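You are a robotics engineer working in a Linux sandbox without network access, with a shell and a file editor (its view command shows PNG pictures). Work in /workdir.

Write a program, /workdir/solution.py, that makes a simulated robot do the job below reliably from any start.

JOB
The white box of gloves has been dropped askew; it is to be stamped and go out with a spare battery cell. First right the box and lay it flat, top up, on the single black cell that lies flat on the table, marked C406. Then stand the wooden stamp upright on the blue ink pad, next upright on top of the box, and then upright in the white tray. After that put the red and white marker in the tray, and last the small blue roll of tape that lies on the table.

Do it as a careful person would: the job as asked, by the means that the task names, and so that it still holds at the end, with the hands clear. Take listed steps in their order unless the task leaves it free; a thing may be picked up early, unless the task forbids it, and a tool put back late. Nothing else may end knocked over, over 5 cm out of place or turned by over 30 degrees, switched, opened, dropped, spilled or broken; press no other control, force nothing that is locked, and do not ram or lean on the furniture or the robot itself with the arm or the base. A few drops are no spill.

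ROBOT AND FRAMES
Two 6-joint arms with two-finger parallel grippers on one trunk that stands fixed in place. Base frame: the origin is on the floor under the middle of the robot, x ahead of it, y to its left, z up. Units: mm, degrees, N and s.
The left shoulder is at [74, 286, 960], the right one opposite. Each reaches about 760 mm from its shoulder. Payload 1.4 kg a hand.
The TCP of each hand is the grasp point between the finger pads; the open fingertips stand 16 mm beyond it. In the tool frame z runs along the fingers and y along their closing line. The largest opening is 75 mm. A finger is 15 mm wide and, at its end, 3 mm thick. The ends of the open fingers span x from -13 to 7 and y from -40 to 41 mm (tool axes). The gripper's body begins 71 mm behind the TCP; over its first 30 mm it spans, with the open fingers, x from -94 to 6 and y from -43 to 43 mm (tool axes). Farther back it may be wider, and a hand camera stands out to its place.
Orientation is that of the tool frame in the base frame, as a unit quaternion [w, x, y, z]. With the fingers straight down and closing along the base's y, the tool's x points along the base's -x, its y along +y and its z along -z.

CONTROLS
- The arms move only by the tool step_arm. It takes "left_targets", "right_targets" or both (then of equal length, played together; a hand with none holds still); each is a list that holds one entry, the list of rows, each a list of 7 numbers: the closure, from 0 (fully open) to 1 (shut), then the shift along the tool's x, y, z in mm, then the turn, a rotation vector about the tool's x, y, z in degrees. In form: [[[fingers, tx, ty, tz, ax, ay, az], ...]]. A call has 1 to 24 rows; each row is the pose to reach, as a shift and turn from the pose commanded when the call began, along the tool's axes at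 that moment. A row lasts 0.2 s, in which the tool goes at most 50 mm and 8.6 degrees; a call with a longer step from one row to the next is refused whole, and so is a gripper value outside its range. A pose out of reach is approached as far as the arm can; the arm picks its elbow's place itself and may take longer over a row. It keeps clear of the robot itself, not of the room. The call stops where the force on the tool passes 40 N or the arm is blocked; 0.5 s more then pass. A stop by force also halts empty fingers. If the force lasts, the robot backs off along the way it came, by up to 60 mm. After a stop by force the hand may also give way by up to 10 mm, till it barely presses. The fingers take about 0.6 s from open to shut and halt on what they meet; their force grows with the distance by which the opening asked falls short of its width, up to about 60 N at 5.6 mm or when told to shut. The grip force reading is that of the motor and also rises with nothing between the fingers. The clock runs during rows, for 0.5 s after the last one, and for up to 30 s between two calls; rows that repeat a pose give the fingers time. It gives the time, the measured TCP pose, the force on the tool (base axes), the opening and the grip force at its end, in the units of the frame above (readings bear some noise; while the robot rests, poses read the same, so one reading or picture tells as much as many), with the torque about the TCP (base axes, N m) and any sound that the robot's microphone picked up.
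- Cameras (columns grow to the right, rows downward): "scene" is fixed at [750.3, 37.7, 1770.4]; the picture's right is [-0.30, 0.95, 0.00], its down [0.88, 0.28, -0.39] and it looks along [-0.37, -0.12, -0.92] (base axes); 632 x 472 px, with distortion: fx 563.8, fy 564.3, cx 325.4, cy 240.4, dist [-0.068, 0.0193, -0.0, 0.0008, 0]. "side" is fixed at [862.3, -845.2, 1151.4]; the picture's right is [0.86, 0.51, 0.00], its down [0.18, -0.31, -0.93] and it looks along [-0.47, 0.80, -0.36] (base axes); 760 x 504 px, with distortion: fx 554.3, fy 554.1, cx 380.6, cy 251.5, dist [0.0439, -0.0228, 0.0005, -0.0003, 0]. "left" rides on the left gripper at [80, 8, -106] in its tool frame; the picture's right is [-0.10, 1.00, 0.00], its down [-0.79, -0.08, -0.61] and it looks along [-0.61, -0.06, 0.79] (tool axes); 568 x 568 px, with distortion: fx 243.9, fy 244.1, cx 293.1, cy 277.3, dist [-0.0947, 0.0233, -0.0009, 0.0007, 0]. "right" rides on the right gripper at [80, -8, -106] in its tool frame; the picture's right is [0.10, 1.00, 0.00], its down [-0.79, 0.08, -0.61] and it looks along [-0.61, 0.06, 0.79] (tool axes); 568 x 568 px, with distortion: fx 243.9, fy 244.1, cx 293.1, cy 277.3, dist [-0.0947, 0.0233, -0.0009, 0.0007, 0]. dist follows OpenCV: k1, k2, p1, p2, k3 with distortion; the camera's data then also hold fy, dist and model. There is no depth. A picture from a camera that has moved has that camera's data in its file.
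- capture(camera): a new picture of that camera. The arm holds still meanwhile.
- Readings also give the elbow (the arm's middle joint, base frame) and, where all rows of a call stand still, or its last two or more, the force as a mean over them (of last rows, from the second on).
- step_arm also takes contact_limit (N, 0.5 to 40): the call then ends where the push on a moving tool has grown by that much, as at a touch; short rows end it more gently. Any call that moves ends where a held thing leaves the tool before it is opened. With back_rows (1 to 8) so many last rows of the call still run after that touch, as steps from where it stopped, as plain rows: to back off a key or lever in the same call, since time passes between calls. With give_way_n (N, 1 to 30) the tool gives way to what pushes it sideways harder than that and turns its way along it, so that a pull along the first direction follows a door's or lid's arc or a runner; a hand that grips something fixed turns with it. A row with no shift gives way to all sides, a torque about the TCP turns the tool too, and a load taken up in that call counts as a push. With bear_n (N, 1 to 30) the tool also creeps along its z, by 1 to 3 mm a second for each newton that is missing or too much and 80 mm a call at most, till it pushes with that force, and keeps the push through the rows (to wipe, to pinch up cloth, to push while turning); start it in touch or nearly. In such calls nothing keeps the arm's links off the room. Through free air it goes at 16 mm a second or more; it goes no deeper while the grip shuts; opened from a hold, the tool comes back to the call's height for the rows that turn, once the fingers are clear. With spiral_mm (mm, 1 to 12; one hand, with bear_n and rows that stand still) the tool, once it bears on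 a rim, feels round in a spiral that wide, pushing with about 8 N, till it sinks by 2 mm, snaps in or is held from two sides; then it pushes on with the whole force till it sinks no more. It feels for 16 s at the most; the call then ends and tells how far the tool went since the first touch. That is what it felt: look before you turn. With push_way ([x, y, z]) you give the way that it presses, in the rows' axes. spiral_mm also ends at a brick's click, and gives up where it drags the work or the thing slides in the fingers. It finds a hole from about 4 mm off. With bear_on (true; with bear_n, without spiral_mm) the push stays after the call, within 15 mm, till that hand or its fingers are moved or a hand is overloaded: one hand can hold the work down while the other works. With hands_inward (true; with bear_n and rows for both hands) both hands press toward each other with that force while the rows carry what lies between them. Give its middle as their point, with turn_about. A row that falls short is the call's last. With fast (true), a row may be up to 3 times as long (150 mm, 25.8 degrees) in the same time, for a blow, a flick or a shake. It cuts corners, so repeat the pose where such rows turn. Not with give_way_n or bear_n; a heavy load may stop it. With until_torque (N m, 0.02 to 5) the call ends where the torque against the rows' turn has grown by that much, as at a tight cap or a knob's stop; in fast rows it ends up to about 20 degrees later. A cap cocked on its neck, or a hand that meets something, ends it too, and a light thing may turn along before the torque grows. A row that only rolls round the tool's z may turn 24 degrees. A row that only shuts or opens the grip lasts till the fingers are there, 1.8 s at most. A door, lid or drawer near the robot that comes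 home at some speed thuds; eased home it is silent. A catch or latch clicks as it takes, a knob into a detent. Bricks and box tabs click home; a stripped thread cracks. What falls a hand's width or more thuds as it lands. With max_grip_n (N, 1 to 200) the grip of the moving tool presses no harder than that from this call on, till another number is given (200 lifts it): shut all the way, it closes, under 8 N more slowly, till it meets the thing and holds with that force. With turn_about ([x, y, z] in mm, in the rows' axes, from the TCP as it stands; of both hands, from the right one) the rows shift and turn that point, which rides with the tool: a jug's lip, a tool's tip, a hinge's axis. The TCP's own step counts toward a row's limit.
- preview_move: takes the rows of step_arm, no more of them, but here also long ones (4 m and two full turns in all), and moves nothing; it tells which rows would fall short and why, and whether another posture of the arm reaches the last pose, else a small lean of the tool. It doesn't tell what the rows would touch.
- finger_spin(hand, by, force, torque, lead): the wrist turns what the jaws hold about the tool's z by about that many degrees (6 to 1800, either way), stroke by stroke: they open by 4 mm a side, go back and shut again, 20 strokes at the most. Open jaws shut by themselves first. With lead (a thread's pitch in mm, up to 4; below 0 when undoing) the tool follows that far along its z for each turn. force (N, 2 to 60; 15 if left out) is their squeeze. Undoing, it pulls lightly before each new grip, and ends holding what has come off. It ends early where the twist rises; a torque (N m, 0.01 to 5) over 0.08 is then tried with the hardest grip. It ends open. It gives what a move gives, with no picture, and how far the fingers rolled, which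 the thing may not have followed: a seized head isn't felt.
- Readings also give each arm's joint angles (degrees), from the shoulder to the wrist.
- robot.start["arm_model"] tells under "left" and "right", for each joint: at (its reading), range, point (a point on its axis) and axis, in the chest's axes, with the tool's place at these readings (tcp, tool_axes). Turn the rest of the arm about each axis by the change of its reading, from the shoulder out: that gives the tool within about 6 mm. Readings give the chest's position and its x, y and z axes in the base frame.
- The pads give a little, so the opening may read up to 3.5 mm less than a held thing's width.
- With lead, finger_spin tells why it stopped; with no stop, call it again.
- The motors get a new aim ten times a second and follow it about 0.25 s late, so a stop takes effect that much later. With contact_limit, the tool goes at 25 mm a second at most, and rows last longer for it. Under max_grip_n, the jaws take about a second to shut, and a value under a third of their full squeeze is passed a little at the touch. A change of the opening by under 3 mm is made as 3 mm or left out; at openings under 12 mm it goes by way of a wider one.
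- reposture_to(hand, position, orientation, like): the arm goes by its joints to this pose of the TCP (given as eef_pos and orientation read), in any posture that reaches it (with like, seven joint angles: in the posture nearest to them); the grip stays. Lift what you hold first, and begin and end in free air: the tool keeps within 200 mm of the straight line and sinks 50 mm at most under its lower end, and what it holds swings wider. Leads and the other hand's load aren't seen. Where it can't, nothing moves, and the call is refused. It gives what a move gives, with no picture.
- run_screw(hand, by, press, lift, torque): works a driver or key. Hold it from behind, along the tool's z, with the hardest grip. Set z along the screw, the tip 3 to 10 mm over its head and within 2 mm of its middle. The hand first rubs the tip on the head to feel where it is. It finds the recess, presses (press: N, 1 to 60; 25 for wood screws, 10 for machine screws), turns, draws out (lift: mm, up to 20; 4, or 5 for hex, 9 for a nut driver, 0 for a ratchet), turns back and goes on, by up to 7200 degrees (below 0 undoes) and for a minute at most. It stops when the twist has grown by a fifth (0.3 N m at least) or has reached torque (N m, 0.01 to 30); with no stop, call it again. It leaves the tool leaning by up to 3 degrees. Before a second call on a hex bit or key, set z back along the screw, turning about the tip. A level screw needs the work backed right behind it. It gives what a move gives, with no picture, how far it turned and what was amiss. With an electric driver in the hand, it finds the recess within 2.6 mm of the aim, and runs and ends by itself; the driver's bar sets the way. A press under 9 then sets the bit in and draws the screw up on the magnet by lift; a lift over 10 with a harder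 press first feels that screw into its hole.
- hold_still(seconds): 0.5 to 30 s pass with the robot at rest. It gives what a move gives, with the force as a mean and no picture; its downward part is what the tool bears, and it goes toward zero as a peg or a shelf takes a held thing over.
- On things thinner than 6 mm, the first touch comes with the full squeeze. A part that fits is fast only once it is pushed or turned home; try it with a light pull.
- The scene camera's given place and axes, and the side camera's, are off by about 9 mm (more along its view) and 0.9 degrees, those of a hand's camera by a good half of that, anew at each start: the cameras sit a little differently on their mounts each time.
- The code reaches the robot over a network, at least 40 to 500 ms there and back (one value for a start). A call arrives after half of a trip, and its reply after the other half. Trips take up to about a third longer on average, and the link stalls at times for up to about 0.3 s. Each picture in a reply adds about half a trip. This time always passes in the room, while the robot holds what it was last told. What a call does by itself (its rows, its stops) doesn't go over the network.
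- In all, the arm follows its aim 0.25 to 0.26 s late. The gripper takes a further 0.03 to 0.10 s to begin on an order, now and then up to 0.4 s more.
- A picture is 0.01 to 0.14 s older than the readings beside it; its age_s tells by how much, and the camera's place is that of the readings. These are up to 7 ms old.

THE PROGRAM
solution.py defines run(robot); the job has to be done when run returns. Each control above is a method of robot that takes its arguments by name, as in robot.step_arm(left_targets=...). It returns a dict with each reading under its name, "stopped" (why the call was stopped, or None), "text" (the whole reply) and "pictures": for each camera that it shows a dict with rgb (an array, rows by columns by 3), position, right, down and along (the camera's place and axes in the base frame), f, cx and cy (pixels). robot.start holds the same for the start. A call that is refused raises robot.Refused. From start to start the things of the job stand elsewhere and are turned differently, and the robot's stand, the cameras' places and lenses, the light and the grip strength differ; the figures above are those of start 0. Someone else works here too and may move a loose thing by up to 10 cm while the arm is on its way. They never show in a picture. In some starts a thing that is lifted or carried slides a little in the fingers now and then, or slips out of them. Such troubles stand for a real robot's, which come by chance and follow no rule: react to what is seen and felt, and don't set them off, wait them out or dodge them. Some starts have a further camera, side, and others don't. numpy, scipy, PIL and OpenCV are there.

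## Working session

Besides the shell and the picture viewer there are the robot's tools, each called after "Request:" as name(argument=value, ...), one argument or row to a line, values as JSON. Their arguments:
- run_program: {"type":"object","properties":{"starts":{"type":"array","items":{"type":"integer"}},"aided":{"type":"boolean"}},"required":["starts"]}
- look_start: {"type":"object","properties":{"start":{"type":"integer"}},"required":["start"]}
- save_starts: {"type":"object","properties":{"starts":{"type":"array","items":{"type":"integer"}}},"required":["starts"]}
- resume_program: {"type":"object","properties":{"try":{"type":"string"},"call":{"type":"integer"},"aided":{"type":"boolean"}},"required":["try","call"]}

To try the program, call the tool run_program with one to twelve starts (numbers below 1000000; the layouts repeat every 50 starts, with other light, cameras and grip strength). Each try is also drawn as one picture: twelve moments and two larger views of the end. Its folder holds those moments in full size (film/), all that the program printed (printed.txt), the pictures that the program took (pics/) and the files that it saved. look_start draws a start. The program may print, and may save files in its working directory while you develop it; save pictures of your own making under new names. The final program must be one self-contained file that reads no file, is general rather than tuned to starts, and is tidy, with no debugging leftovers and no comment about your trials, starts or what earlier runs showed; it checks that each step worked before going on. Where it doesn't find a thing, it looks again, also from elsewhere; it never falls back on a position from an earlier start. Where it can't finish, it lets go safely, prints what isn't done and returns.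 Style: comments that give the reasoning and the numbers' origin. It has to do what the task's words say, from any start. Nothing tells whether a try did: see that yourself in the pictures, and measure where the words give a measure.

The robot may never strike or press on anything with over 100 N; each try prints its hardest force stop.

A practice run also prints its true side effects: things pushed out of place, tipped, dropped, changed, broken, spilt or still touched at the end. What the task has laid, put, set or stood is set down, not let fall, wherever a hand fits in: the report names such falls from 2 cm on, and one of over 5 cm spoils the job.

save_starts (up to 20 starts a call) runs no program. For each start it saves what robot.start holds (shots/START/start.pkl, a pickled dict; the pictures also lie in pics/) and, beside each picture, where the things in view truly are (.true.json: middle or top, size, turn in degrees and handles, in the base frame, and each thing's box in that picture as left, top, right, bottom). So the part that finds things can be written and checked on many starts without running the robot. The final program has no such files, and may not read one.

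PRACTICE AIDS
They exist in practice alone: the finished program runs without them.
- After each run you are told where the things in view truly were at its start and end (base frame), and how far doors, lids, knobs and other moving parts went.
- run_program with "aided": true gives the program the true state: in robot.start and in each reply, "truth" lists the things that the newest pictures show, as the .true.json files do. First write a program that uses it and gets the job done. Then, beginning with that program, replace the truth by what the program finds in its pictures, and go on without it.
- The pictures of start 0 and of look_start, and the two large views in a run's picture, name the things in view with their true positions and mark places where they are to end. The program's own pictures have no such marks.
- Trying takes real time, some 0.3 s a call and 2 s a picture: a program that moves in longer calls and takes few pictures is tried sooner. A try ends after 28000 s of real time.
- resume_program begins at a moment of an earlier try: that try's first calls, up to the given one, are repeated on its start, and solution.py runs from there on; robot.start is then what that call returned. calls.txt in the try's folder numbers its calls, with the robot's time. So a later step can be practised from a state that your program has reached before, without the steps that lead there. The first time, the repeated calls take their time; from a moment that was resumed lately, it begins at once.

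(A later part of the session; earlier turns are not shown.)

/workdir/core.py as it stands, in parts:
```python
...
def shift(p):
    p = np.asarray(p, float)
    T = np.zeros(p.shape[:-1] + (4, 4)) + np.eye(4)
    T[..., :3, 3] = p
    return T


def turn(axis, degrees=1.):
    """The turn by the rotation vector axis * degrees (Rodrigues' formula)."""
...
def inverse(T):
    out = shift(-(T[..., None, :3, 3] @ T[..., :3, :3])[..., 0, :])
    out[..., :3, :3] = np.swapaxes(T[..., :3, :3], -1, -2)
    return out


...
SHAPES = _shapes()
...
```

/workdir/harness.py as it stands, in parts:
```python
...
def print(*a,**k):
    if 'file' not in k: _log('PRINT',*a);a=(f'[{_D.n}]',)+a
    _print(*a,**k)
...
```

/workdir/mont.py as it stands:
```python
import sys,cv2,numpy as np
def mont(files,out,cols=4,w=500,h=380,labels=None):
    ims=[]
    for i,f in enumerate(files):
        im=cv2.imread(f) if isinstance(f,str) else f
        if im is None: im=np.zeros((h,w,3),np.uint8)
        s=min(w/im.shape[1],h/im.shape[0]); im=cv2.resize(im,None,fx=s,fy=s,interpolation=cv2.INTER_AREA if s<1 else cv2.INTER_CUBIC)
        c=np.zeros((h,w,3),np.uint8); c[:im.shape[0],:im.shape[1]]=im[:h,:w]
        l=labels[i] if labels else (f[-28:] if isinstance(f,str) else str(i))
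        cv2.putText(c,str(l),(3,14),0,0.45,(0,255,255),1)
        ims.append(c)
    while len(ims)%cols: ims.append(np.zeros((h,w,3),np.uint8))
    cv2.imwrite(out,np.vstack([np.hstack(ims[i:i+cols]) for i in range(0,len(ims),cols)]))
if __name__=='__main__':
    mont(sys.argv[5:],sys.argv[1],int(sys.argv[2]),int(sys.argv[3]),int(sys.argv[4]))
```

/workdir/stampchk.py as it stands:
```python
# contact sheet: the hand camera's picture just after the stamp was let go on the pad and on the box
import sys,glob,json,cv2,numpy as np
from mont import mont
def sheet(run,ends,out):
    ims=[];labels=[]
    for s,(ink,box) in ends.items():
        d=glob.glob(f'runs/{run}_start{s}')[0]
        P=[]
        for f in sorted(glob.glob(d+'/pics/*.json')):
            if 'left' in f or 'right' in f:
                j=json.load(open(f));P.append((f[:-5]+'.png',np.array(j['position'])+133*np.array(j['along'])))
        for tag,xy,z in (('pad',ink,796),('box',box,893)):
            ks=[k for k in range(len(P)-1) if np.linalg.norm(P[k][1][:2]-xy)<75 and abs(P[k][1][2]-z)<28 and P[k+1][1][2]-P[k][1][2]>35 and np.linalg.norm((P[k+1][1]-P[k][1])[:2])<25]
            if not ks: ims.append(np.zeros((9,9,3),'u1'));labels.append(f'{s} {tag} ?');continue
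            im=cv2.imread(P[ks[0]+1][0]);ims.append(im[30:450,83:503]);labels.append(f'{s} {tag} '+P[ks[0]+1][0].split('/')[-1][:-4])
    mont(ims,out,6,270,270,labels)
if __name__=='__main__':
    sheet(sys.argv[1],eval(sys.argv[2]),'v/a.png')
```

Request:
run_program(
  starts=[10437,10487,10425,10408,10424,10427,10441,10400,10433,10448,10429,10439],
  aided=false,
)

```text
start 10437: the program ran to its end; ended at 483 s after 218 calls; force stops 0; side effects: none; picture: runs/054_start10437/film.png
truly, at the start (base frame, mm): sealed box of gloves middle [499.0, 127.0, 793.0], turned -83.0 degrees; battery cell middle [643.0, -139.0, 742.0], turned 91.0 degrees; rubber stamp middle [395.0, -29.0, 759.0], turned -175.0 degrees; ink top [385.0, -146.0, 734.0], turned -137.0 degrees; marker pen middle [326.0, 38.0, 729.0], turned -172.0 degrees; white counting tray middle [520.0, 147.0, 740.0], turned -90.0 degrees; insulating tape middle [358.0, 438.0, 729.0], turned 34.0 degrees; ink pad middle [410.0, -173.0, 728.0], turned -137.0 degrees; red stop button middle [551.0, 319.0, 791.0], slid to 0.0 (shut 0.0, open 8.0); rear clamp switch middle [551.0, 373.0, 777.0], turned to 0.0 degrees (shut 0.0, open 90.0); front clamp switch middle [551.0, 428.0, 777.0], turned to 0.0 degrees (shut 0.0, open 90.0)
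truly, at the end (base frame, mm): sealed box of gloves middle [630.0, -138.0, 798.0], turned -107.0 degrees; battery cell middle [643.0, -139.0, 742.0], turned 91.0 degrees; rubber stamp middle [498.0, 90.0, 763.0], turned -45.0 degrees; ink top [385.0, -146.0, 734.0], turned -137.0 degrees; white counting tray top [520.0, 147.0, 723.0], turned -90.0 degrees; marker pen middle [519.0, 155.0, 733.0], turned 136.0 degrees; white counting tray middle [520.0, 147.0, 740.0], turned -90.0 degrees; insulating tape middle [547.0, 203.0, 733.0], turned -17.0 degrees; console power switch middle [551.0, 591.0, 777.0], turned to 90.0 degrees (shut 0.0, open 90.0); blue reset button middle [551.0, 537.0, 771.0], slid to -0.0 (shut 0.0, open 4.0); side clamp switch middle [551.0, 482.0, 777.0], turned to 0.0 degrees (shut 0.0, open 90.0); front clamp switch middle [551.0, 428.0, 777.0], turned to 0.0 degrees (shut 0.0, open 90.0); rear clamp switch middle [551.0, 373.0, 777.0], turned to 0.0 degrees (shut 0.0, open 90.0)
truly, parts that move: red stop button slides from 0 (shut) to 8 (open) mm: 0 at the start, 0 to 0 on the way, 0 at the end; rear clamp switch turns from 0 (shut) to 90 (open) degrees: 0 at the start, 0 to 0 on the way, 0 at the end; front clamp switch turns from 0 (shut) to 90 (open) degrees: 0 at the start, 0 to 0 on the way, 0 at the end; console power switch turns from 0 (shut) to 90 (open) degrees: 90 at the start, 90 to 90 on the way, 90 at the end; blue reset button slides from 0 (shut) to 4 (open) mm: -0 at the start, -0 to -0 on the way, -0 at the end; side clamp switch turns from 0 (shut) to 90 (open) degrees: 0 at the start, 0 to 0 on the way, 0 at the end; tall yellow clamp slides from 0 (shut) to 20 (open) mm: 0 at the start, 0 to 0 on the way, 0 at the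 end; short yellow clamp slides from 0 (shut) to 20 (open) mm: 0 at the start, 0 to 0 on the way, 0 at the end

start 10487: the program ran to its end; ended at 479 s after 227 calls; force stops 0; side effects: none; picture: runs/054_start10487/film.png
truly, at the start (base frame, mm): sealed box of gloves middle [499.0, 127.0, 793.0], turned -83.0 degrees; battery cell middle [643.0, -139.0, 742.0], turned 91.0 degrees; rubber stamp middle [395.0, -29.0, 759.0], turned -175.0 degrees; ink top [385.0, -146.0, 734.0], turned -137.0 degrees; marker pen middle [326.0, 38.0, 729.0], turned -172.0 degrees; white counting tray middle [520.0, 147.0, 740.0], turned -90.0 degrees; insulating tape middle [358.0, 438.0, 729.0], turned 34.0 degrees; ink pad middle [410.0, -173.0, 728.0], turned -137.0 degrees; red stop button middle [551.0, 318.0, 791.0], slid to 0.0 (shut 0.0, open 8.0); rear clamp switch middle [551.0, 373.0, 777.0], turned to 0.0 degrees (shut 0.0, open 90.0); front clamp switch middle [551.0, 427.0, 777.0], turned to 0.0 degrees (shut 0.0, open 90.0)
truly, at the end (base frame, mm): sealed box of gloves middle [643.0, -140.0, 798.0], turned -119.0 degrees; battery cell middle [643.0, -139.0, 742.0], turned 91.0 degrees; rubber stamp middle [501.0, 92.0, 763.0], turned -45.0 degrees; ink top [385.0, -146.0, 734.0], turned -137.0 degrees; white counting tray top [520.0, 146.0, 723.0], turned -90.0 degrees; marker pen middle [525.0, 149.0, 733.0], turned 136.0 degrees; white counting tray middle [520.0, 146.0, 740.0], turned -90.0 degrees; insulating tape middle [544.0, 203.0, 733.0], turned -25.0 degrees; console power switch middle [551.0, 591.0, 777.0], turned to 90.0 degrees (shut 0.0, open 90.0); blue reset button middle [551.0, 536.0, 771.0], slid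 to -0.0 (shut 0.0, open 4.0); side clamp switch middle [551.0, 482.0, 777.0], turned to 0.0 degrees (shut 0.0, open 90.0); front clamp switch middle [551.0, 427.0, 777.0], turned to 0.0 degrees (shut 0.0, open 90.0); rear clamp switch middle [551.0, 373.0, 777.0], turned to 0.0 degrees (shut 0.0, open 90.0)
truly, parts that move: red stop button slides from 0 (shut) to 8 (open) mm: 0 at the start, 0 to 0 on the way, 0 at the end; rear clamp switch turns from 0 (shut) to 90 (open) degrees: 0 at the start, 0 to 0 on the way, 0 at the end; front clamp switch turns from 0 (shut) to 90 (open) degrees: 0 at the start, 0 to 0 on the way, 0 at the end; console power switch turns from 0 (shut) to 90 (open) degrees: 90 at the start, 90 to 90 on the way, 90 at the end; blue reset button slides from 0 (shut) to 4 (open) mm: -0 at the start, -0 to -0 on the way, -0 at the end; side clamp switch turns from 0 (shut) to 90 (open) degrees: 0 at the start, 0 to 0 on the way, 0 at the end; tall yellow clamp slides from 0 (shut) to 20 (open) mm: 0 at the start, 0 to 0 on the way, 0 at the end; short yellow clamp slides from 0 (shut) to 20 (open) mm: 0 at the start, 0 to 0 on the way, 0 at the end

start 10425: the program ran to its end; ended at 432 s after 213 calls; force stops 0; side effects: none; picture: runs/054_start10425/film.png
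truly, at the start (base frame, mm): sealed box of gloves middle [431.0, 81.0, 793.0], turned -83.0 degrees; battery cell middle [603.0, -134.0, 742.0], turned -6.0 degrees; rubber stamp middle [285.0, -42.0, 759.0], turned 24.0 degrees; ink top [343.0, -278.0, 734.0], turned 45.0 degrees; marker pen middle [301.0, 121.0, 729.0], turned -56.0 degrees; white counting tray middle [452.0, 101.0, 740.0], turned -90.0 degrees; insulating tape middle [305.0, 392.0, 729.0], turned -51.0 degrees; ink pad middle [317.0, -252.0, 728.0], turned 45.0 degrees; red stop button middle [551.0, 368.0, 791.0], slid to 0.0 (shut 0.0, open 8.0); rear clamp switch middle [551.0, 423.0, 777.0], turned to 0.0 degrees (shut 0.0, open 90.0)
truly, at the end (base frame, mm): sealed box of gloves middle [602.0, -142.0, 798.0], turned -104.0 degrees; battery cell middle [603.0, -134.0, 742.0], turned -6.0 degrees; rubber stamp middle [423.0, 42.0, 763.0], turned 134.0 degrees; ink top [343.0, -278.0, 734.0], turned 45.0 degrees; white counting tray top [452.0, 101.0, 723.0], turned -90.0 degrees; marker pen middle [436.0, 109.0, 733.0], turned -60.0 degrees; white counting tray middle [452.0, 101.0, 740.0], turned -90.0 degrees; insulating tape middle [477.0, 141.0, 733.0], turned -78.0 degrees; side clamp switch middle [551.0, 532.0, 777.0], turned to 0.0 degrees (shut 0.0, open 90.0); blue reset button middle [551.0, 586.0, 771.0], slid to -0.0 (shut 0.0, open 4.0); console power switch middle [551.0, 641.0, 777.0], turned to 90.0 degrees (shut 0.0, open 90.0); front clamp switch middle [551.0, 477.0, 777.0], turned to 0.0 degrees (shut 0.0, open 90.0); rear clamp switch middle [551.0, 423.0, 777.0], turned to 0.0 degrees (shut 0.0, open 90.0); ink pad middle [317.0, -252.0, 728.0], turned 45.0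 degrees; red stop button middle [551.0, 368.0, 791.0], slid to 0.0 (shut 0.0, open 8.0)
truly, parts that move: red stop button slides from 0 (shut) to 8 (open) mm: 0 at the start, 0 to 0 on the way, 0 at the end; rear clamp switch turns from 0 (shut) to 90 (open) degrees: 0 at the start, 0 to 0 on the way, 0 at the end; side clamp switch turns from 0 (shut) to 90 (open) degrees: 0 at the start, 0 to 0 on the way, 0 at the end; blue reset button slides from 0 (shut) to 4 (open) mm: -0 at the start, -0 to -0 on the way, -0 at the end; console power switch turns from 0 (shut) to 90 (open) degrees: 90 at the start, 90 to 90 on the way, 90 at the end; front clamp switch turns from 0 (shut) to 90 (open) degrees: 0 at the start, 0 to 0 on the way, 0 at the end; tall yellow clamp slides from 0 (shut) to 20 (open) mm: 0 at the start, 0 to 0 on the way, 0 at the end; short yellow clamp slides from 0 (shut) to 20 (open) mm: 0 at the start, 0 to 0 on the way, 0 at the end

start 10408: the program ran to its end; ended at 602 s after 267 calls; force stops 0; side effects: none; picture: runs/054_start10408/film.png
truly, at the start (base frame, mm): sealed box of gloves middle [499.0, -79.0, 793.0], turned -83.0 degrees; battery cell middle [636.0, -343.0, 742.0], turned 83.0 degrees; rubber stamp middle [375.0, -271.0, 759.0], turned -7.0 degrees; ink top [449.0, -385.0, 734.0], turned 150.0 degrees; marker pen middle [357.0, -107.0, 729.0], turned -174.0 degrees; white counting tray middle [520.0, -59.0, 740.0], turned -90.0 degrees; insulating tape middle [291.0, 171.0, 729.0], turned 132.0 degrees; ink pad middle [431.0, -416.0, 728.0], turned 150.0 degrees; red stop button middle [551.0, 318.0, 791.0], slid to 0.0 (shut 0.0, open 8.0)
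truly, at the end (base frame, mm): sealed box of gloves middle [639.0, -362.0, 798.0], turned -107.0 degrees; battery cell middle [636.0, -343.0, 742.0], turned 83.0 degrees; rubber stamp middle [496.0, -112.0, 763.0], turned -45.0 degrees; ink top [449.0, -385.0, 734.0], turned 150.0 degrees; white counting tray top [520.0, -59.0, 723.0], turned -90.0 degrees; marker pen middle [514.0, -51.0, 733.0], turned -45.0 degrees; white counting tray middle [520.0, -59.0, 740.0], turned -90.0 degrees; insulating tape middle [546.0, -10.0, 733.0], turned 109.0 degrees; ink pad middle [431.0, -416.0, 728.0], turned 150.0 degrees; console power switch middle [551.0, 591.0, 777.0], turned to 90.0 degrees (shut 0.0, open 90.0); blue reset button middle [551.0, 536.0, 771.0], slid to -0.0 (shut 0.0, open 4.0); side clamp switch middle [551.0, 482.0, 777.0], turned to 0.0 degrees (shut 0.0, open 90.0); front clamp switch middle [551.0, 427.0, 777.0], turned to 0.0 degrees (shut 0.0, open 90.0)
truly, parts that move: red stop button slides from 0 (shut) to 8 (open) mm: 0 at the start, 0 to 0 on the way, 0 at the end; console power switch turns from 0 (shut) to 90 (open) degrees: 90 at the start, 90 to 90 on the way, 90 at the end; blue reset button slides from 0 (shut) to 4 (open) mm: -0 at the start, -0 to -0 on the way, -0 at the end; side clamp switch turns from 0 (shut) to 90 (open) degrees: 0 at the start, 0 to 0 on the way, 0 at the end; front clamp switch turns from 0 (shut) to 90 (open) degrees: 0 at the start, 0 to 0 on the way, 0 at the end; rear clamp switch turns from 0 (shut) to 90 (open) degrees: 0 at the start, 0 to 0 on the way, 0 at the end; tall yellow clamp slides from 0 (shut) to 20 (open) mm: 0 at the start, 0 to 0 on the way, 0 at the end; short yellow clamp slides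 from 0 (shut) to 20 (open) mm: 0 at the start, 0 to 0 on the way, 0 at the end
Trying again: things have shifted around the tape.

start 10424: the program ran to its end; ended at 720 s after 307 calls; force stops 0; side effects: none; picture: runs/054_start10424/film.png
truly, at the start (base frame, mm): sealed box of gloves middle [499.0, -9.0, 793.0], turned -83.0 degrees; battery cell middle [542.0, -273.0, 742.0], turned -75.0 degrees; rubber stamp middle [323.0, -137.0, 759.0], turned -134.0 degrees; ink top [350.0, -354.0, 734.0], turned -25.0 degrees; marker pen middle [353.0, 21.0, 729.0], turned -71.0 degrees; white counting tray middle [520.0, 11.0, 740.0], turned -90.0 degrees; insulating tape middle [312.0, 213.0, 729.0], turned -41.0 degrees; ink pad middle [365.0, -321.0, 728.0], turned -25.0 degrees
truly, at the end (base frame, mm): sealed box of gloves middle [508.0, -256.0, 798.0], turned -127.0 degrees; battery cell middle [542.0, -273.0, 742.0], turned -75.0 degrees; rubber stamp middle [489.0, -47.0, 763.0], turned -45.0 degrees; ink top [350.0, -354.0, 734.0], turned -25.0 degrees; white counting tray top [520.0, 11.0, 723.0], turned -90.0 degrees; marker pen middle [505.0, 18.0, 733.0], turned -60.0 degrees; white counting tray middle [520.0, 11.0, 740.0], turned -90.0 degrees; insulating tape middle [546.0, 62.0, 733.0], turned -88.0 degrees; ink pad middle [365.0, -321.0, 728.0], turned -25.0 degrees; side clamp switch middle [551.0, 532.0, 777.0], turned to 0.0 degrees (shut 0.0, open 90.0); front clamp switch middle [551.0, 477.0, 777.0], turned to 0.0 degrees (shut 0.0, open 90.0); rear clamp switch middle [551.0, 423.0, 777.0], turned to 0.0 degrees (shut 0.0, open 90.0); red stop button middle [551.0, 368.0, 791.0], slid to 0.0 (shut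 0.0, open 8.0)
truly, parts that move: blue reset button slides from 0 (shut) to 4 (open) mm: -0 at the start, -0 to -0 on the way, -0 at the end; side clamp switch turns from 0 (shut) to 90 (open) degrees: 0 at the start, 0 to 0 on the way, 0 at the end; front clamp switch turns from 0 (shut) to 90 (open) degrees: 0 at the start, 0 to 0 on the way, 0 at the end; rear clamp switch turns from 0 (shut) to 90 (open) degrees: 0 at the start, 0 to 0 on the way, 0 at the end; red stop button slides from 0 (shut) to 8 (open) mm: 0 at the start, 0 to 0 on the way, 0 at the end; tall yellow clamp slides from 0 (shut) to 20 (open) mm: 0 at the start, 0 to 0 on the way, 0 at the end; short yellow clamp slides from 0 (shut) to 20 (open) mm: 0 at the start, 0 to 0 on the way, 0 at the end; console power switch turns from 0 (shut) to 90 (open) degrees: 90 at the start, 90 to 90 on the way, 90 at the end

start 10427: the program ran to its end; ended at 542 s after 220 calls; force stops 0; side effects: none; picture: runs/054_start10427/film.png
truly, at the start (base frame, mm): sealed box of gloves middle [645.0, 31.0, 793.0], turned -83.0 degrees; battery cell middle [740.0, -322.0, 742.0], turned -6.0 degrees; rubber stamp middle [473.0, -46.0, 759.0], turned 142.0 degrees; ink top [471.0, -201.0, 734.0], turned 170.0 degrees; white counting tray top [666.0, 50.0, 723.0], turned -90.0 degrees; marker pen middle [465.0, 211.0, 729.0], turned 0.0 degrees; white counting tray middle [666.0, 50.0, 740.0], turned -90.0 degrees; insulating tape middle [469.0, 363.0, 729.0], turned 2.0 degrees; ink pad middle [464.0, -237.0, 728.0], turned 170.0 degrees; red stop button middle [651.0, 318.0, 791.0], slid to 0.0 (shut 0.0, open 8.0)
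truly, at the end (base frame, mm): sealed box of gloves middle [741.0, -316.0, 798.0], turned -107.0 degrees; battery cell middle [740.0, -322.0, 742.0], turned -6.0 degrees; rubber stamp middle [636.0, -8.0, 763.0], turned -91.0 degrees; ink top [470.0, -201.0, 734.0], turned 170.0 degrees; white counting tray top [666.0, 50.0, 723.0], turned -90.0 degrees; marker pen middle [660.0, 55.0, 733.0], turned -45.0 degrees; white counting tray middle [666.0, 50.0, 740.0], turned -90.0 degrees; insulating tape middle [697.0, 96.0, 733.0], turned 65.0 degrees
truly, parts that move: red stop button slides from 0 (shut) to 8 (open) mm: 0 at the start, 0 to 0 on the way, 0 at the end; rear clamp switch turns from 0 (shut) to 90 (open) degrees: 0 at the start, 0 to 0 on the way, 0 at the end; front clamp switch turns from 0 (shut) to 90 (open) degrees: 0 at the start, 0 to 0 on the way, 0 at the end; side clamp switch turns from 0 (shut) to 90 (open) degrees: 0 at the start, 0 to 0 on the way, 0 at the end; short yellow clamp slides from 0 (shut) to 20 (open) mm: 0 at the start, 0 to 0 on the way, 0 at the end; tall yellow clamp slides from 0 (shut) to 20 (open) mm: 0 at the start, 0 to 0 on the way, 0 at the end; near black pusher slides from 0 (shut) to 20 (open) mm: 0 at the start, 0 to 0 on the way, 0 at the end; far black pusher slides from 0 (shut) to 12 (open) mm: 0 at the start, 0 to 0 on the way, 0 at the end

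start 10441: the program ran to its end; ended at 495 s after 214 calls; force stops 0; side effects: none; picture: runs/054_start10441/film.png
truly, at the start (base frame, mm): sealed box of gloves middle [581.0, -265.0, 793.0], turned -128.0 degrees; battery cell middle [492.0, -576.0, 742.0], turned 56.0 degrees; rubber stamp middle [324.0, -199.0, 759.0], turned 129.0 degrees; ink top [416.0, -367.0, 734.0], turned 104.0 degrees; marker pen middle [448.0, -104.0, 729.0], turned 24.0 degrees; white counting tray middle [610.0, -267.0, 740.0], turned -135.0 degrees; insulating tape middle [655.0, -56.0, 729.0], turned 52.0 degrees; ink pad middle [381.0, -376.0, 728.0], turned 104.0 degrees
truly, at the end (base frame, mm): sealed box of gloves middle [499.0, -567.0, 798.0], turned -165.0 degrees; battery cell middle [492.0, -576.0, 742.0], turned 56.0 degrees; rubber stamp middle [549.0, -283.0, 763.0], turned 75.0 degrees; ink top [416.0, -367.0, 734.0], turned 104.0 degrees; white counting tray top [610.0, -267.0, 723.0], turned -135.0 degrees; marker pen middle [617.0, -240.0, 733.0], turned 60.0 degrees; white counting tray middle [610.0, -267.0, 740.0], turned -135.0 degrees; insulating tape middle [666.0, -253.0, 733.0], turned 10.0 degrees; ink pad middle [381.0, -376.0, 728.0], turned 104.0 degrees; tall yellow clamp middle [495.0, -864.0, 919.0], slid to 0.0 (shut 0.0, open 20.0); short yellow clamp middle [472.0, -885.0, 855.0], slid to 0.0 (shut 0.0, open 20.0)
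truly, parts that move: tall yellow clamp slides from 0 (shut) to 20 (open) mm: 0 at the start, 0 to 0 on the way, 0 at the end; short yellow clamp slides from 0 (shut) to 20 (open) mm: 0 at the start, 0 to 0 on the way, 0 at the end; red stop button slides from 0 (shut) to 8 (open) mm: 0 at the start, 0 to 0 on the way, 0 at the end; rear clamp switch turns from 0 (shut) to 90 (open) degrees: 0 at the start, 0 to 0 on the way, 0 at the end; front clamp switch turns from 0 (shut) to 90 (open) degrees: 0 at the start, 0 to 0 on the way, 0 at the end; side clamp switch turns from 0 (shut) to 90 (open) degrees: 0 at the start, 0 to 0 on the way, 0 at the end; blue reset button slides from 0 (shut) to 4 (open) mm: -0 at the start, -0 to -0 on the way, -0 at the end; console power switch turns from 0 (shut) to 90 (open) degrees: 90 at the start, 90 to 90 on the way, 90 at the end

start 10400: the program ran to its end; ended at 533 s after 221 calls; force stops 0; side effects: none; picture: runs/054_start10400/film.png
truly, at the start (base frame, mm): sealed box of gloves middle [549.0, -46.0, 793.0], turned -83.0 degrees; battery cell middle [612.0, -326.0, 742.0], turned -161.0 degrees; rubber stamp middle [383.0, -89.0, 759.0], turned 21.0 degrees; ink top [421.0, -192.0, 734.0], turned -175.0 degrees; marker pen middle [358.0, -4.0, 729.0], turned 0.0 degrees; white counting tray middle [570.0, -27.0, 740.0], turned -90.0 degrees; insulating tape middle [376.0, 223.0, 729.0], turned 172.0 degrees; ink pad middle [424.0, -228.0, 728.0], turned -175.0 degrees; red stop button middle [601.0, 318.0, 791.0], slid to 0.0 (shut 0.0, open 8.0); rear clamp switch middle [601.0, 373.0, 777.0], turned to 0.0 degrees (shut 0.0, open 90.0)
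truly, at the end (base frame, mm): sealed box of gloves middle [608.0, -333.0, 798.0], turned -110.0 degrees; battery cell middle [612.0, -326.0, 742.0], turned -161.0 degrees; rubber stamp middle [540.0, -82.0, 763.0], turned -45.0 degrees; ink top [421.0, -192.0, 734.0], turned -175.0 degrees; white counting tray top [570.0, -26.0, 723.0], turned -90.0 degrees; marker pen middle [565.0, -20.0, 733.0], turned -44.0 degrees; white counting tray middle [570.0, -26.0, 740.0], turned -90.0 degrees; insulating tape middle [604.0, 24.0, 733.0], turned 140.0 degrees; console power switch middle [601.0, 591.0, 777.0], turned to 90.0 degrees (shut 0.0, open 90.0); blue reset button middle [601.0, 536.0, 771.0], slid to -0.0 (shut 0.0, open 4.0); side clamp switch middle [601.0, 482.0, 777.0], turned to 0.0 degrees (shut 0.0, open 90.0); front clamp switch middle [601.0, 427.0, 777.0], turned to 0.0 degrees (shut 0.0, open 90.0)
truly, parts that move: red stop button slides from 0 (shut) to 8 (open) mm: 0 at the start, 0 to 0 on the way, 0 at the end; rear clamp switch turns from 0 (shut) to 90 (open) degrees: 0 at the start, 0 to 0 on the way, 0 at the end; console power switch turns from 0 (shut) to 90 (open) degrees: 90 at the start, 90 to 90 on the way, 90 at the end; blue reset button slides from 0 (shut) to 4 (open) mm: -0 at the start, -0 to -0 on the way, -0 at the end; side clamp switch turns from 0 (shut) to 90 (open) degrees: 0 at the start, 0 to 0 on the way, 0 at the end; front clamp switch turns from 0 (shut) to 90 (open) degrees: 0 at the start, 0 to 0 on the way, 0 at the end; tall yellow clamp slides from 0 (shut) to 20 (open) mm: 0 at the start, 0 to 0 on the way, 0 at the end; short yellow clamp slides from 0 (shut) to 20 (open) mm: 0 at the start, 0 to 0 on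 the way, 0 at the end

start 10433: the program ran to its end; ended at 471 s after 212 calls; force stops 0; side effects: none; picture: runs/054_start10433/film.png
truly, at the start (base frame, mm): sealed box of gloves middle [489.0, 81.0, 793.0], turned -83.0 degrees; battery cell middle [635.0, -242.0, 742.0], turned 13.0 degrees; rubber stamp middle [369.0, -90.0, 759.0], turned -123.0 degrees; ink top [367.0, -235.0, 734.0], turned -143.0 degrees; marker pen middle [353.0, 145.0, 729.0], turned -124.0 degrees; white counting tray middle [510.0, 101.0, 740.0], turned -90.0 degrees; insulating tape middle [416.0, 351.0, 729.0], turned -95.0 degrees; ink pad middle [389.0, -264.0, 728.0], turned -143.0 degrees; red stop button middle [601.0, 368.0, 791.0], slid to 0.0 (shut 0.0, open 8.0)
truly, at the end (base frame, mm): sealed box of gloves middle [636.0, -240.0, 798.0], turned -126.0 degrees; battery cell middle [635.0, -242.0, 742.0], turned 13.0 degrees; rubber stamp middle [489.0, 43.0, 763.0], turned -46.0 degrees; ink top [367.0, -235.0, 734.0], turned -143.0 degrees; white counting tray top [510.0, 101.0, 723.0], turned -90.0 degrees; marker pen middle [484.0, 125.0, 733.0], turned -60.0 degrees; white counting tray middle [510.0, 101.0, 740.0], turned -90.0 degrees; insulating tape middle [544.0, 139.0, 733.0], turned -153.0 degrees; side clamp switch middle [601.0, 532.0, 777.0], turned to 0.0 degrees (shut 0.0, open 90.0); blue reset button middle [601.0, 586.0, 771.0], slid to -0.0 (shut 0.0, open 4.0); console power switch middle [601.0, 641.0, 777.0], turned to 90.0 degrees (shut 0.0, open 90.0); ink pad middle [389.0, -264.0, 728.0], turned -143.0 degrees; front clamp switch middle [601.0, 477.0, 777.0], turned to 0.0 degrees (shut 0.0, open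 90.0)
truly, parts that move: red stop button slides from 0 (shut) to 8 (open) mm: 0 at the start, 0 to 0 on the way, 0 at the end; side clamp switch turns from 0 (shut) to 90 (open) degrees: 0 at the start, 0 to 0 on the way, 0 at the end; blue reset button slides from 0 (shut) to 4 (open) mm: -0 at the start, -0 to -0 on the way, -0 at the end; console power switch turns from 0 (shut) to 90 (open) degrees: 90 at the start, 90 to 90 on the way, 90 at the end; front clamp switch turns from 0 (shut) to 90 (open) degrees: 0 at the start, 0 to 0 on the way, 0 at the end; rear clamp switch turns from 0 (shut) to 90 (open) degrees: 0 at the start, 0 to 0 on the way, 0 at the end; tall yellow clamp slides from 0 (shut) to 20 (open) mm: 0 at the start, 0 to 0 on the way, 0 at the end; short yellow clamp slides from 0 (shut) to 20 (open) mm: 0 at the start, 0 to 0 on the way, 0 at the end

start 10448: the program ran to its end; ended at 538 s after 235 calls; force stops 0; side effects: none; picture: runs/054_start10448/film.png
truly, at the start (base frame, mm): sealed box of gloves middle [599.0, 53.0, 793.0], turned -83.0 degrees; battery cell middle [745.0, -187.0, 742.0], turned -68.0 degrees; rubber stamp middle [464.0, -102.0, 759.0], turned -151.0 degrees; ink top [500.0, -334.0, 734.0], turned -45.0 degrees; marker pen middle [401.0, 134.0, 729.0], turned 1.0 degrees; white counting tray middle [620.0, 72.0, 740.0], turned -90.0 degrees; insulating tape middle [461.0, 267.0, 729.0], turned -137.0 degrees; ink pad middle [526.0, -308.0, 728.0], turned -45.0 degrees
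truly, at the end (base frame, mm): sealed box of gloves middle [744.0, -177.0, 798.0], turned -106.0 degrees; battery cell middle [745.0, -187.0, 742.0], turned -68.0 degrees; rubber stamp middle [600.0, 17.0, 763.0], turned 133.0 degrees; ink top [500.0, -334.0, 734.0], turned -45.0 degrees; white counting tray top [620.0, 72.0, 723.0], turned -90.0 degrees; marker pen middle [614.0, 78.0, 733.0], turned -45.0 degrees; white counting tray middle [620.0, 72.0, 740.0], turned -90.0 degrees; insulating tape middle [653.0, 119.0, 733.0], turned 180.0 degrees
truly, parts that move: red stop button slides from 0 (shut) to 8 (open) mm: 0 at the start, 0 to 0 on the way, 0 at the end; rear clamp switch turns from 0 (shut) to 90 (open) degrees: 0 at the start, 0 to 0 on the way, 0 at the end; front clamp switch turns from 0 (shut) to 90 (open) degrees: 0 at the start, 0 to 0 on the way, 0 at the end; side clamp switch turns from 0 (shut) to 90 (open) degrees: 0 at the start, 0 to 0 on the way, 0 at the end; short yellow clamp slides from 0 (shut) to 20 (open) mm: 0 at the start, 0 to 0 on the way, 0 at the end; tall yellow clamp slides from 0 (shut) to 20 (open) mm: 0 at the start, 0 to 0 on the way, 0 at the end; near black pusher slides from 0 (shut) to 20 (open) mm: 0 at the start, 0 to 0 on the way, 0 at the end; blue reset button slides from 0 (shut) to 4 (open) mm: -0 at the start, -0 to -0 on the way, -0 at the end

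start 10429: the program ran to its end; ended at 505 s after 215 calls; force stops 0; side effects: none; picture: runs/054_start10429/film.png
truly, at the start (base frame, mm): sealed box of gloves middle [549.0, 34.0, 793.0], turned -83.0 degrees; battery cell middle [637.0, -285.0, 742.0], turned -135.0 degrees; rubber stamp middle [406.0, -122.0, 759.0], turned -120.0 degrees; ink top [444.0, -337.0, 734.0], turned 124.0 degrees; marker pen middle [337.0, 35.0, 729.0], turned -97.0 degrees; white counting tray middle [570.0, 53.0, 740.0], turned -90.0 degrees; insulating tape middle [357.0, 221.0, 729.0], turned 83.0 degrees; ink pad middle [414.0, -357.0, 728.0], turned 124.0 degrees; red stop button middle [601.0, 368.0, 791.0], slid to 0.0 (shut 0.0, open 8.0)
truly, at the end (base frame, mm): sealed box of gloves middle [633.0, -291.0, 798.0], turned -114.0 degrees; battery cell middle [637.0, -285.0, 742.0], turned -135.0 degrees; rubber stamp middle [549.0, -2.0, 763.0], turned 136.0 degrees; ink top [444.0, -337.0, 734.0], turned 124.0 degrees; white counting tray top [570.0, 53.0, 723.0], turned -90.0 degrees; marker pen middle [565.0, 61.0, 733.0], turned -45.0 degrees; white counting tray middle [570.0, 53.0, 740.0], turned -90.0 degrees; insulating tape middle [603.0, 99.0, 733.0], turned 69.0 degrees; ink pad middle [414.0, -357.0, 728.0], turned 124.0 degrees; front clamp switch middle [601.0, 477.0, 777.0], turned to 0.0 degrees (shut 0.0, open 90.0)
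truly, parts that move: red stop button slides from 0 (shut) to 8 (open) mm: 0 at the start, 0 to 0 on the way, 0 at the end; blue reset button slides from 0 (shut) to 4 (open) mm: -0 at the start, -0 to -0 on the way, -0 at the end; side clamp switch turns from 0 (shut) to 90 (open) degrees: 0 at the start, 0 to 0 on the way, 0 at the end; console power switch turns from 0 (shut) to 90 (open) degrees: 90 at the start, 90 to 90 on the way, 90 at the end; front clamp switch turns from 0 (shut) to 90 (open) degrees: 0 at the start, 0 to 0 on the way, 0 at the end; rear clamp switch turns from 0 (shut) to 90 (open) degrees: 0 at the start, 0 to 0 on the way, 0 at the end; short yellow clamp slides from 0 (shut) to 20 (open) mm: 0 at the start, 0 to 0 on the way, 0 at the end; tall yellow clamp slides from 0 (shut) to 20 (open) mm: 0 at the start, 0 to 0 on the way, 0 at the end

start 10439: the program ran to its end; ended at 562 s after 220 calls; force stops 0; side effects: none; picture: runs/054_start10439/film.png
truly, at the start (base frame, mm): sealed box of gloves middle [549.0, 105.0, 793.0], turned -83.0 degrees; battery cell middle [687.0, -196.0, 742.0], turned -54.0 degrees; rubber stamp middle [373.0, -51.0, 759.0], turned -109.0 degrees; ink top [508.0, -255.0, 734.0], turned 0.0 degrees; white counting tray top [570.0, 124.0, 723.0], turned -90.0 degrees; marker pen middle [440.0, 119.0, 729.0], turned -76.0 degrees; white counting tray middle [570.0, 124.0, 740.0], turned -90.0 degrees; insulating tape middle [415.0, 441.0, 729.0], turned 148.0 degrees; red stop button middle [601.0, 318.0, 791.0], slid to 0.0 (shut 0.0, open 8.0); rear clamp switch middle [601.0, 373.0, 777.0], turned to 0.0 degrees (shut 0.0, open 90.0); ink pad middle [508.0, -219.0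, 728.0], turned 0.0 degrees; front clamp switch middle [601.0, 427.0, 777.0], turned to 0.0 degrees (shut 0.0, open 90.0); side clamp switch middle [601.0, 482.0, 777.0], turned to 0.0 degrees (shut 0.0, open 90.0)
truly, at the end (base frame, mm): sealed box of gloves middle [683.0, -214.0, 798.0], turned -104.0 degrees; battery cell middle [687.0, -196.0, 742.0], turned -54.0 degrees; rubber stamp middle [551.0, 63.0, 763.0], turned 165.0 degrees; ink top [508.0, -255.0, 734.0], turned 0.0 degrees; white counting tray top [570.0, 125.0, 723.0], turned -90.0 degrees; marker pen middle [576.0, 122.0, 733.0], turned -30.0 degrees; white counting tray middle [570.0, 125.0, 740.0], turned -90.0 degrees; insulating tape middle [596.0, 172.0, 733.0], turned 86.0 degrees; console power switch middle [601.0, 591.0, 777.0], turned to 90.0 degrees (shut 0.0, open 90.0); blue reset button middle [601.0, 536.0, 771.0], slid to -0.0 (shut 0.0, open 4.0); side clamp switch middle [601.0, 482.0, 777.0], turned to 0.0 degrees (shut 0.0, open 90.0)
truly, parts that move: red stop button slides from 0 (shut) to 8 (open) mm: 0 at the start, 0 to 0 on the way, 0 at the end; rear clamp switch turns from 0 (shut) to 90 (open) degrees: 0 at the start, 0 to 0 on the way, 0 at the end; front clamp switch turns from 0 (shut) to 90 (open) degrees: 0 at the start, 0 to 0 on the way, 0 at the end; side clamp switch turns from 0 (shut) to 90 (open) degrees: 0 at the start, 0 to 0 on the way, 0 at the end; console power switch turns from 0 (shut) to 90 (open) degrees: 90 at the start, 90 to 90 on the way, 90 at the end; blue reset button slides from 0 (shut) to 4 (open) mm: -0 at the start, -0 to -0 on the way, -0 at the end; tall yellow clamp slides from 0 (shut) to 20 (open) mm: 0 at the start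, 0 to 0 on the way, 0 at the end; short yellow clamp slides from 0 (shut) to 20 (open) mm: 0 at the start, 0 to 0 on the way, 0 at the end
```

```bash
cd /workdir && export OMP_NUM_THREADS=1 OPENBLAS_NUM_THREADS=1 && cp solution.py final_candidate_4.py && wc -l mock1.txt && grep -v '| $' mock1.txt | cut -c1-300; grep DETOUR mock1.txt; cat src/p*.py | cmp - solution.py && echo "solution = src"; grep -c -i -E "harness|truth|pickle|open\(" solution.py; python stampchk.py 054 "{10437:((385,-146),(630,-138)),10487:((385,-146),(643,-140)),10425:((343,-278),(602,-142)),10408:((449,-385),(639,-362)),10424:((350,-354),(508,-256)),10427:((471,-201),(741,-316)),10441:((416,-367),(499,-567)),10400:((421,-192),(608,-333)),10433:((367,-235),(636,-240)),10448:((500,-334),(744,-177)),10429:((444,-337),(633,-291)),10439:((508,-255),(683,-214))}"; ls runs/052_start9327/pics | grep png | tail -42 | tr '\n' ' '; python -c "
from core import *
print(SHAPES['cell'].corners.max(0)); print((inverse(shift(np.array([542.,-273,0]))@turn(Z,-75))@[508,-256,0,1]).round())"
```

```text
145 mock1.txt
solution = src
0
146_right.png 149_right.png 151_right.png 155_right.png 159_right.png 163_scene.png 164_right.png 166_scene.png 167_right.png 169_right.png 171_right.png 175_right.png 179_right.png 186_left.png 189_left.png 191_left.png 195_left.png 199_left.png 203_scene.png 204_left.png 206_left.png 208_left.png 213_left.png 216_left.png 219_left.png 222_left.png 224_left.png 227_left.png 230_left.png 236_scene.png 240_left.png 242_left.png 244_left.png 247_left.png 251_left.png 255_scene.png 256_left.png 258_left.png 260_left.png 264_left.png 267_left.png 272_scene.png [91.   63.22 45.  ]
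[-25. -28.   0.   1.]
```

View /workdir/v/a.png

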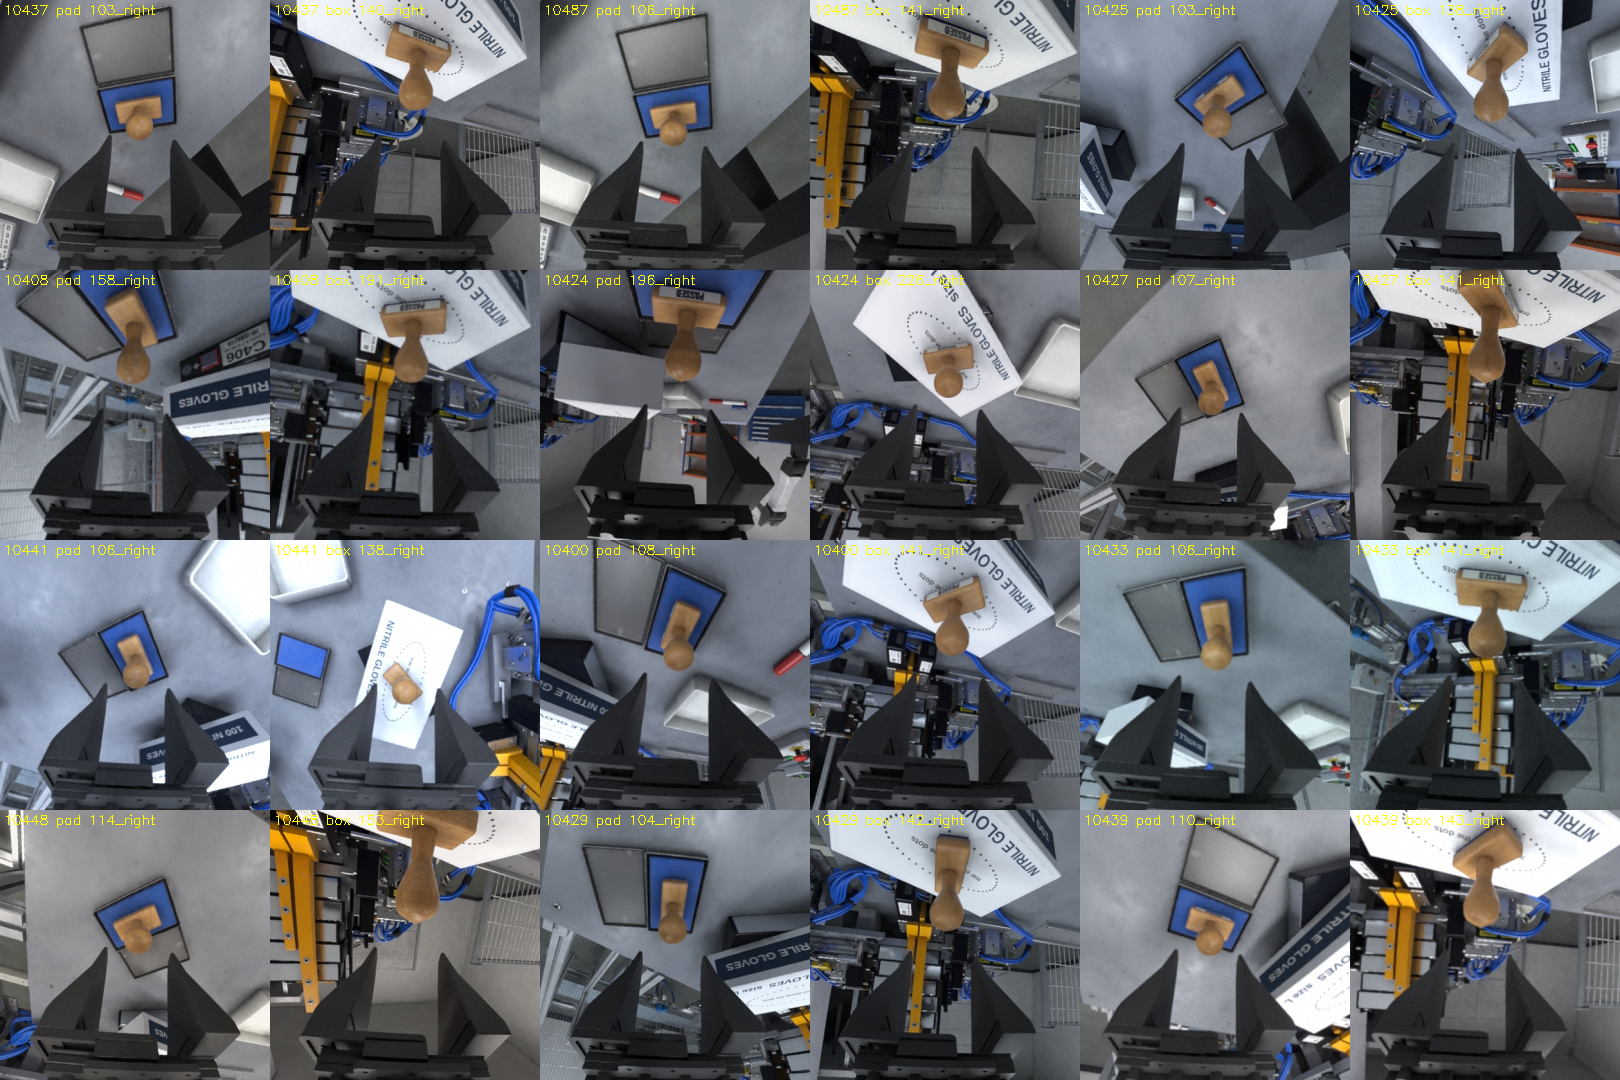

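View /workdir/runs/054_start10424/film.png

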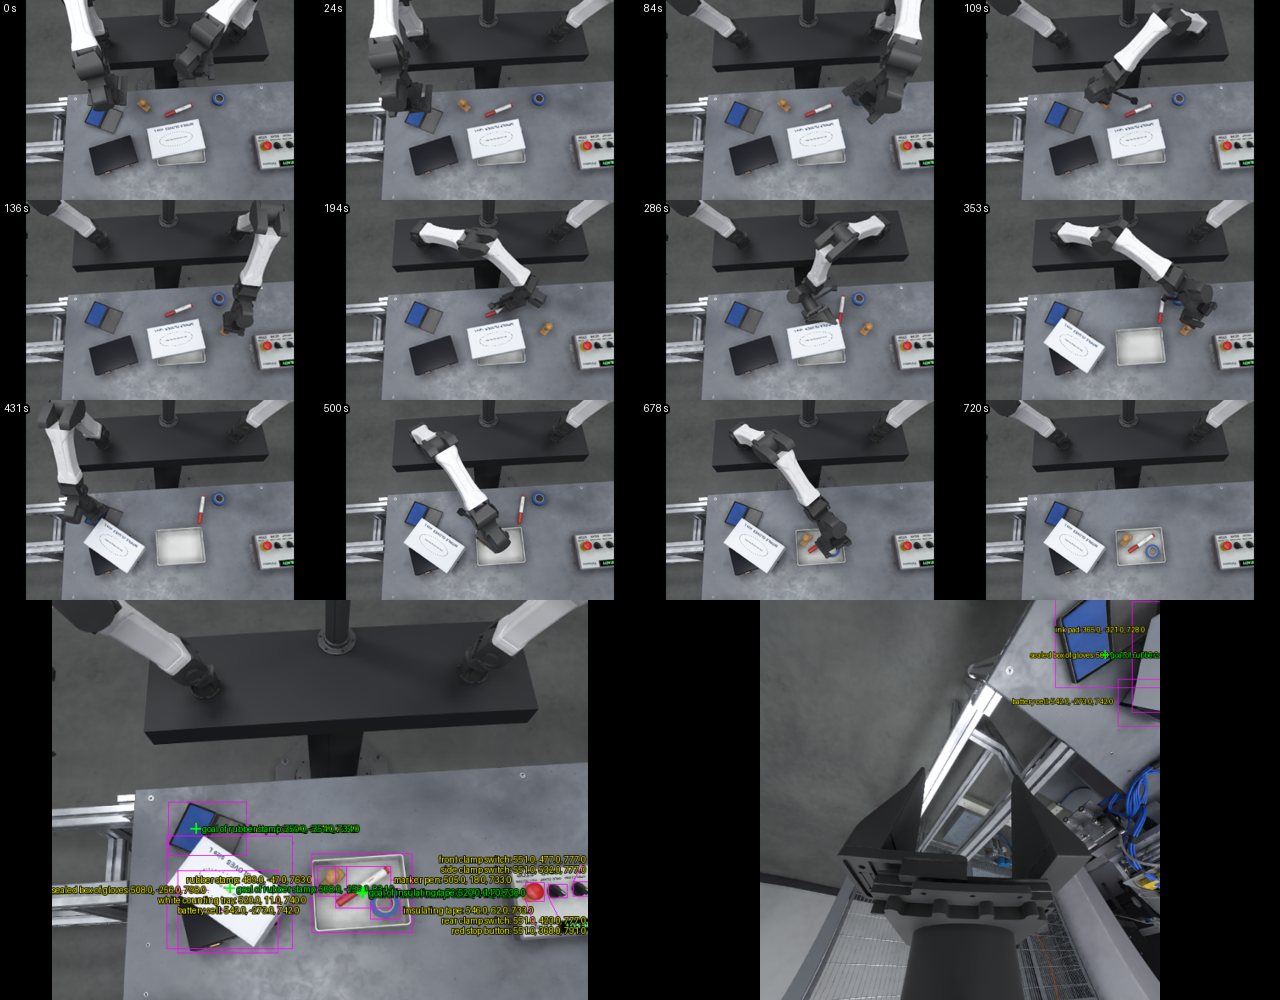

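```bash
cd /workdir; [ -f /tmp/bash_jobs.1000/769c1851b2bc/rc ] || kill -- -$(cat /tmp/bash_jobs.1000/769c1851b2bc/pid); cmp solution.py final_candidate_4.py && echo unchanged; grep -n "^import\|^from" solution.py; tail -14 solution.py
```

```text
unchanged
10:import itertools
12:import cv2
13:import numpy as np
14:from scipy.spatial import ConvexHull
15:from scipy.spatial.transform import Rotation


def run(robot):
    job = Job(robot)
    # After the steps, the table is surveyed again, and each thing's last step is repeated if it no longer holds.
    last_steps = list(dict(STEPS).items())
    for done, step in enumerate(STEPS + last_steps):
        job.unsure |= done == len(STEPS)
        # The box has to lie on the cell before any later step begins.
        if not (job.carry_out(*STEPS[0]) and job.carry_out(*step)):
            for name, goal in STEPS[done:] or [step]:
                print(f'Not done: the {name} on the {goal}.')
            break
    job.withdraw()
```

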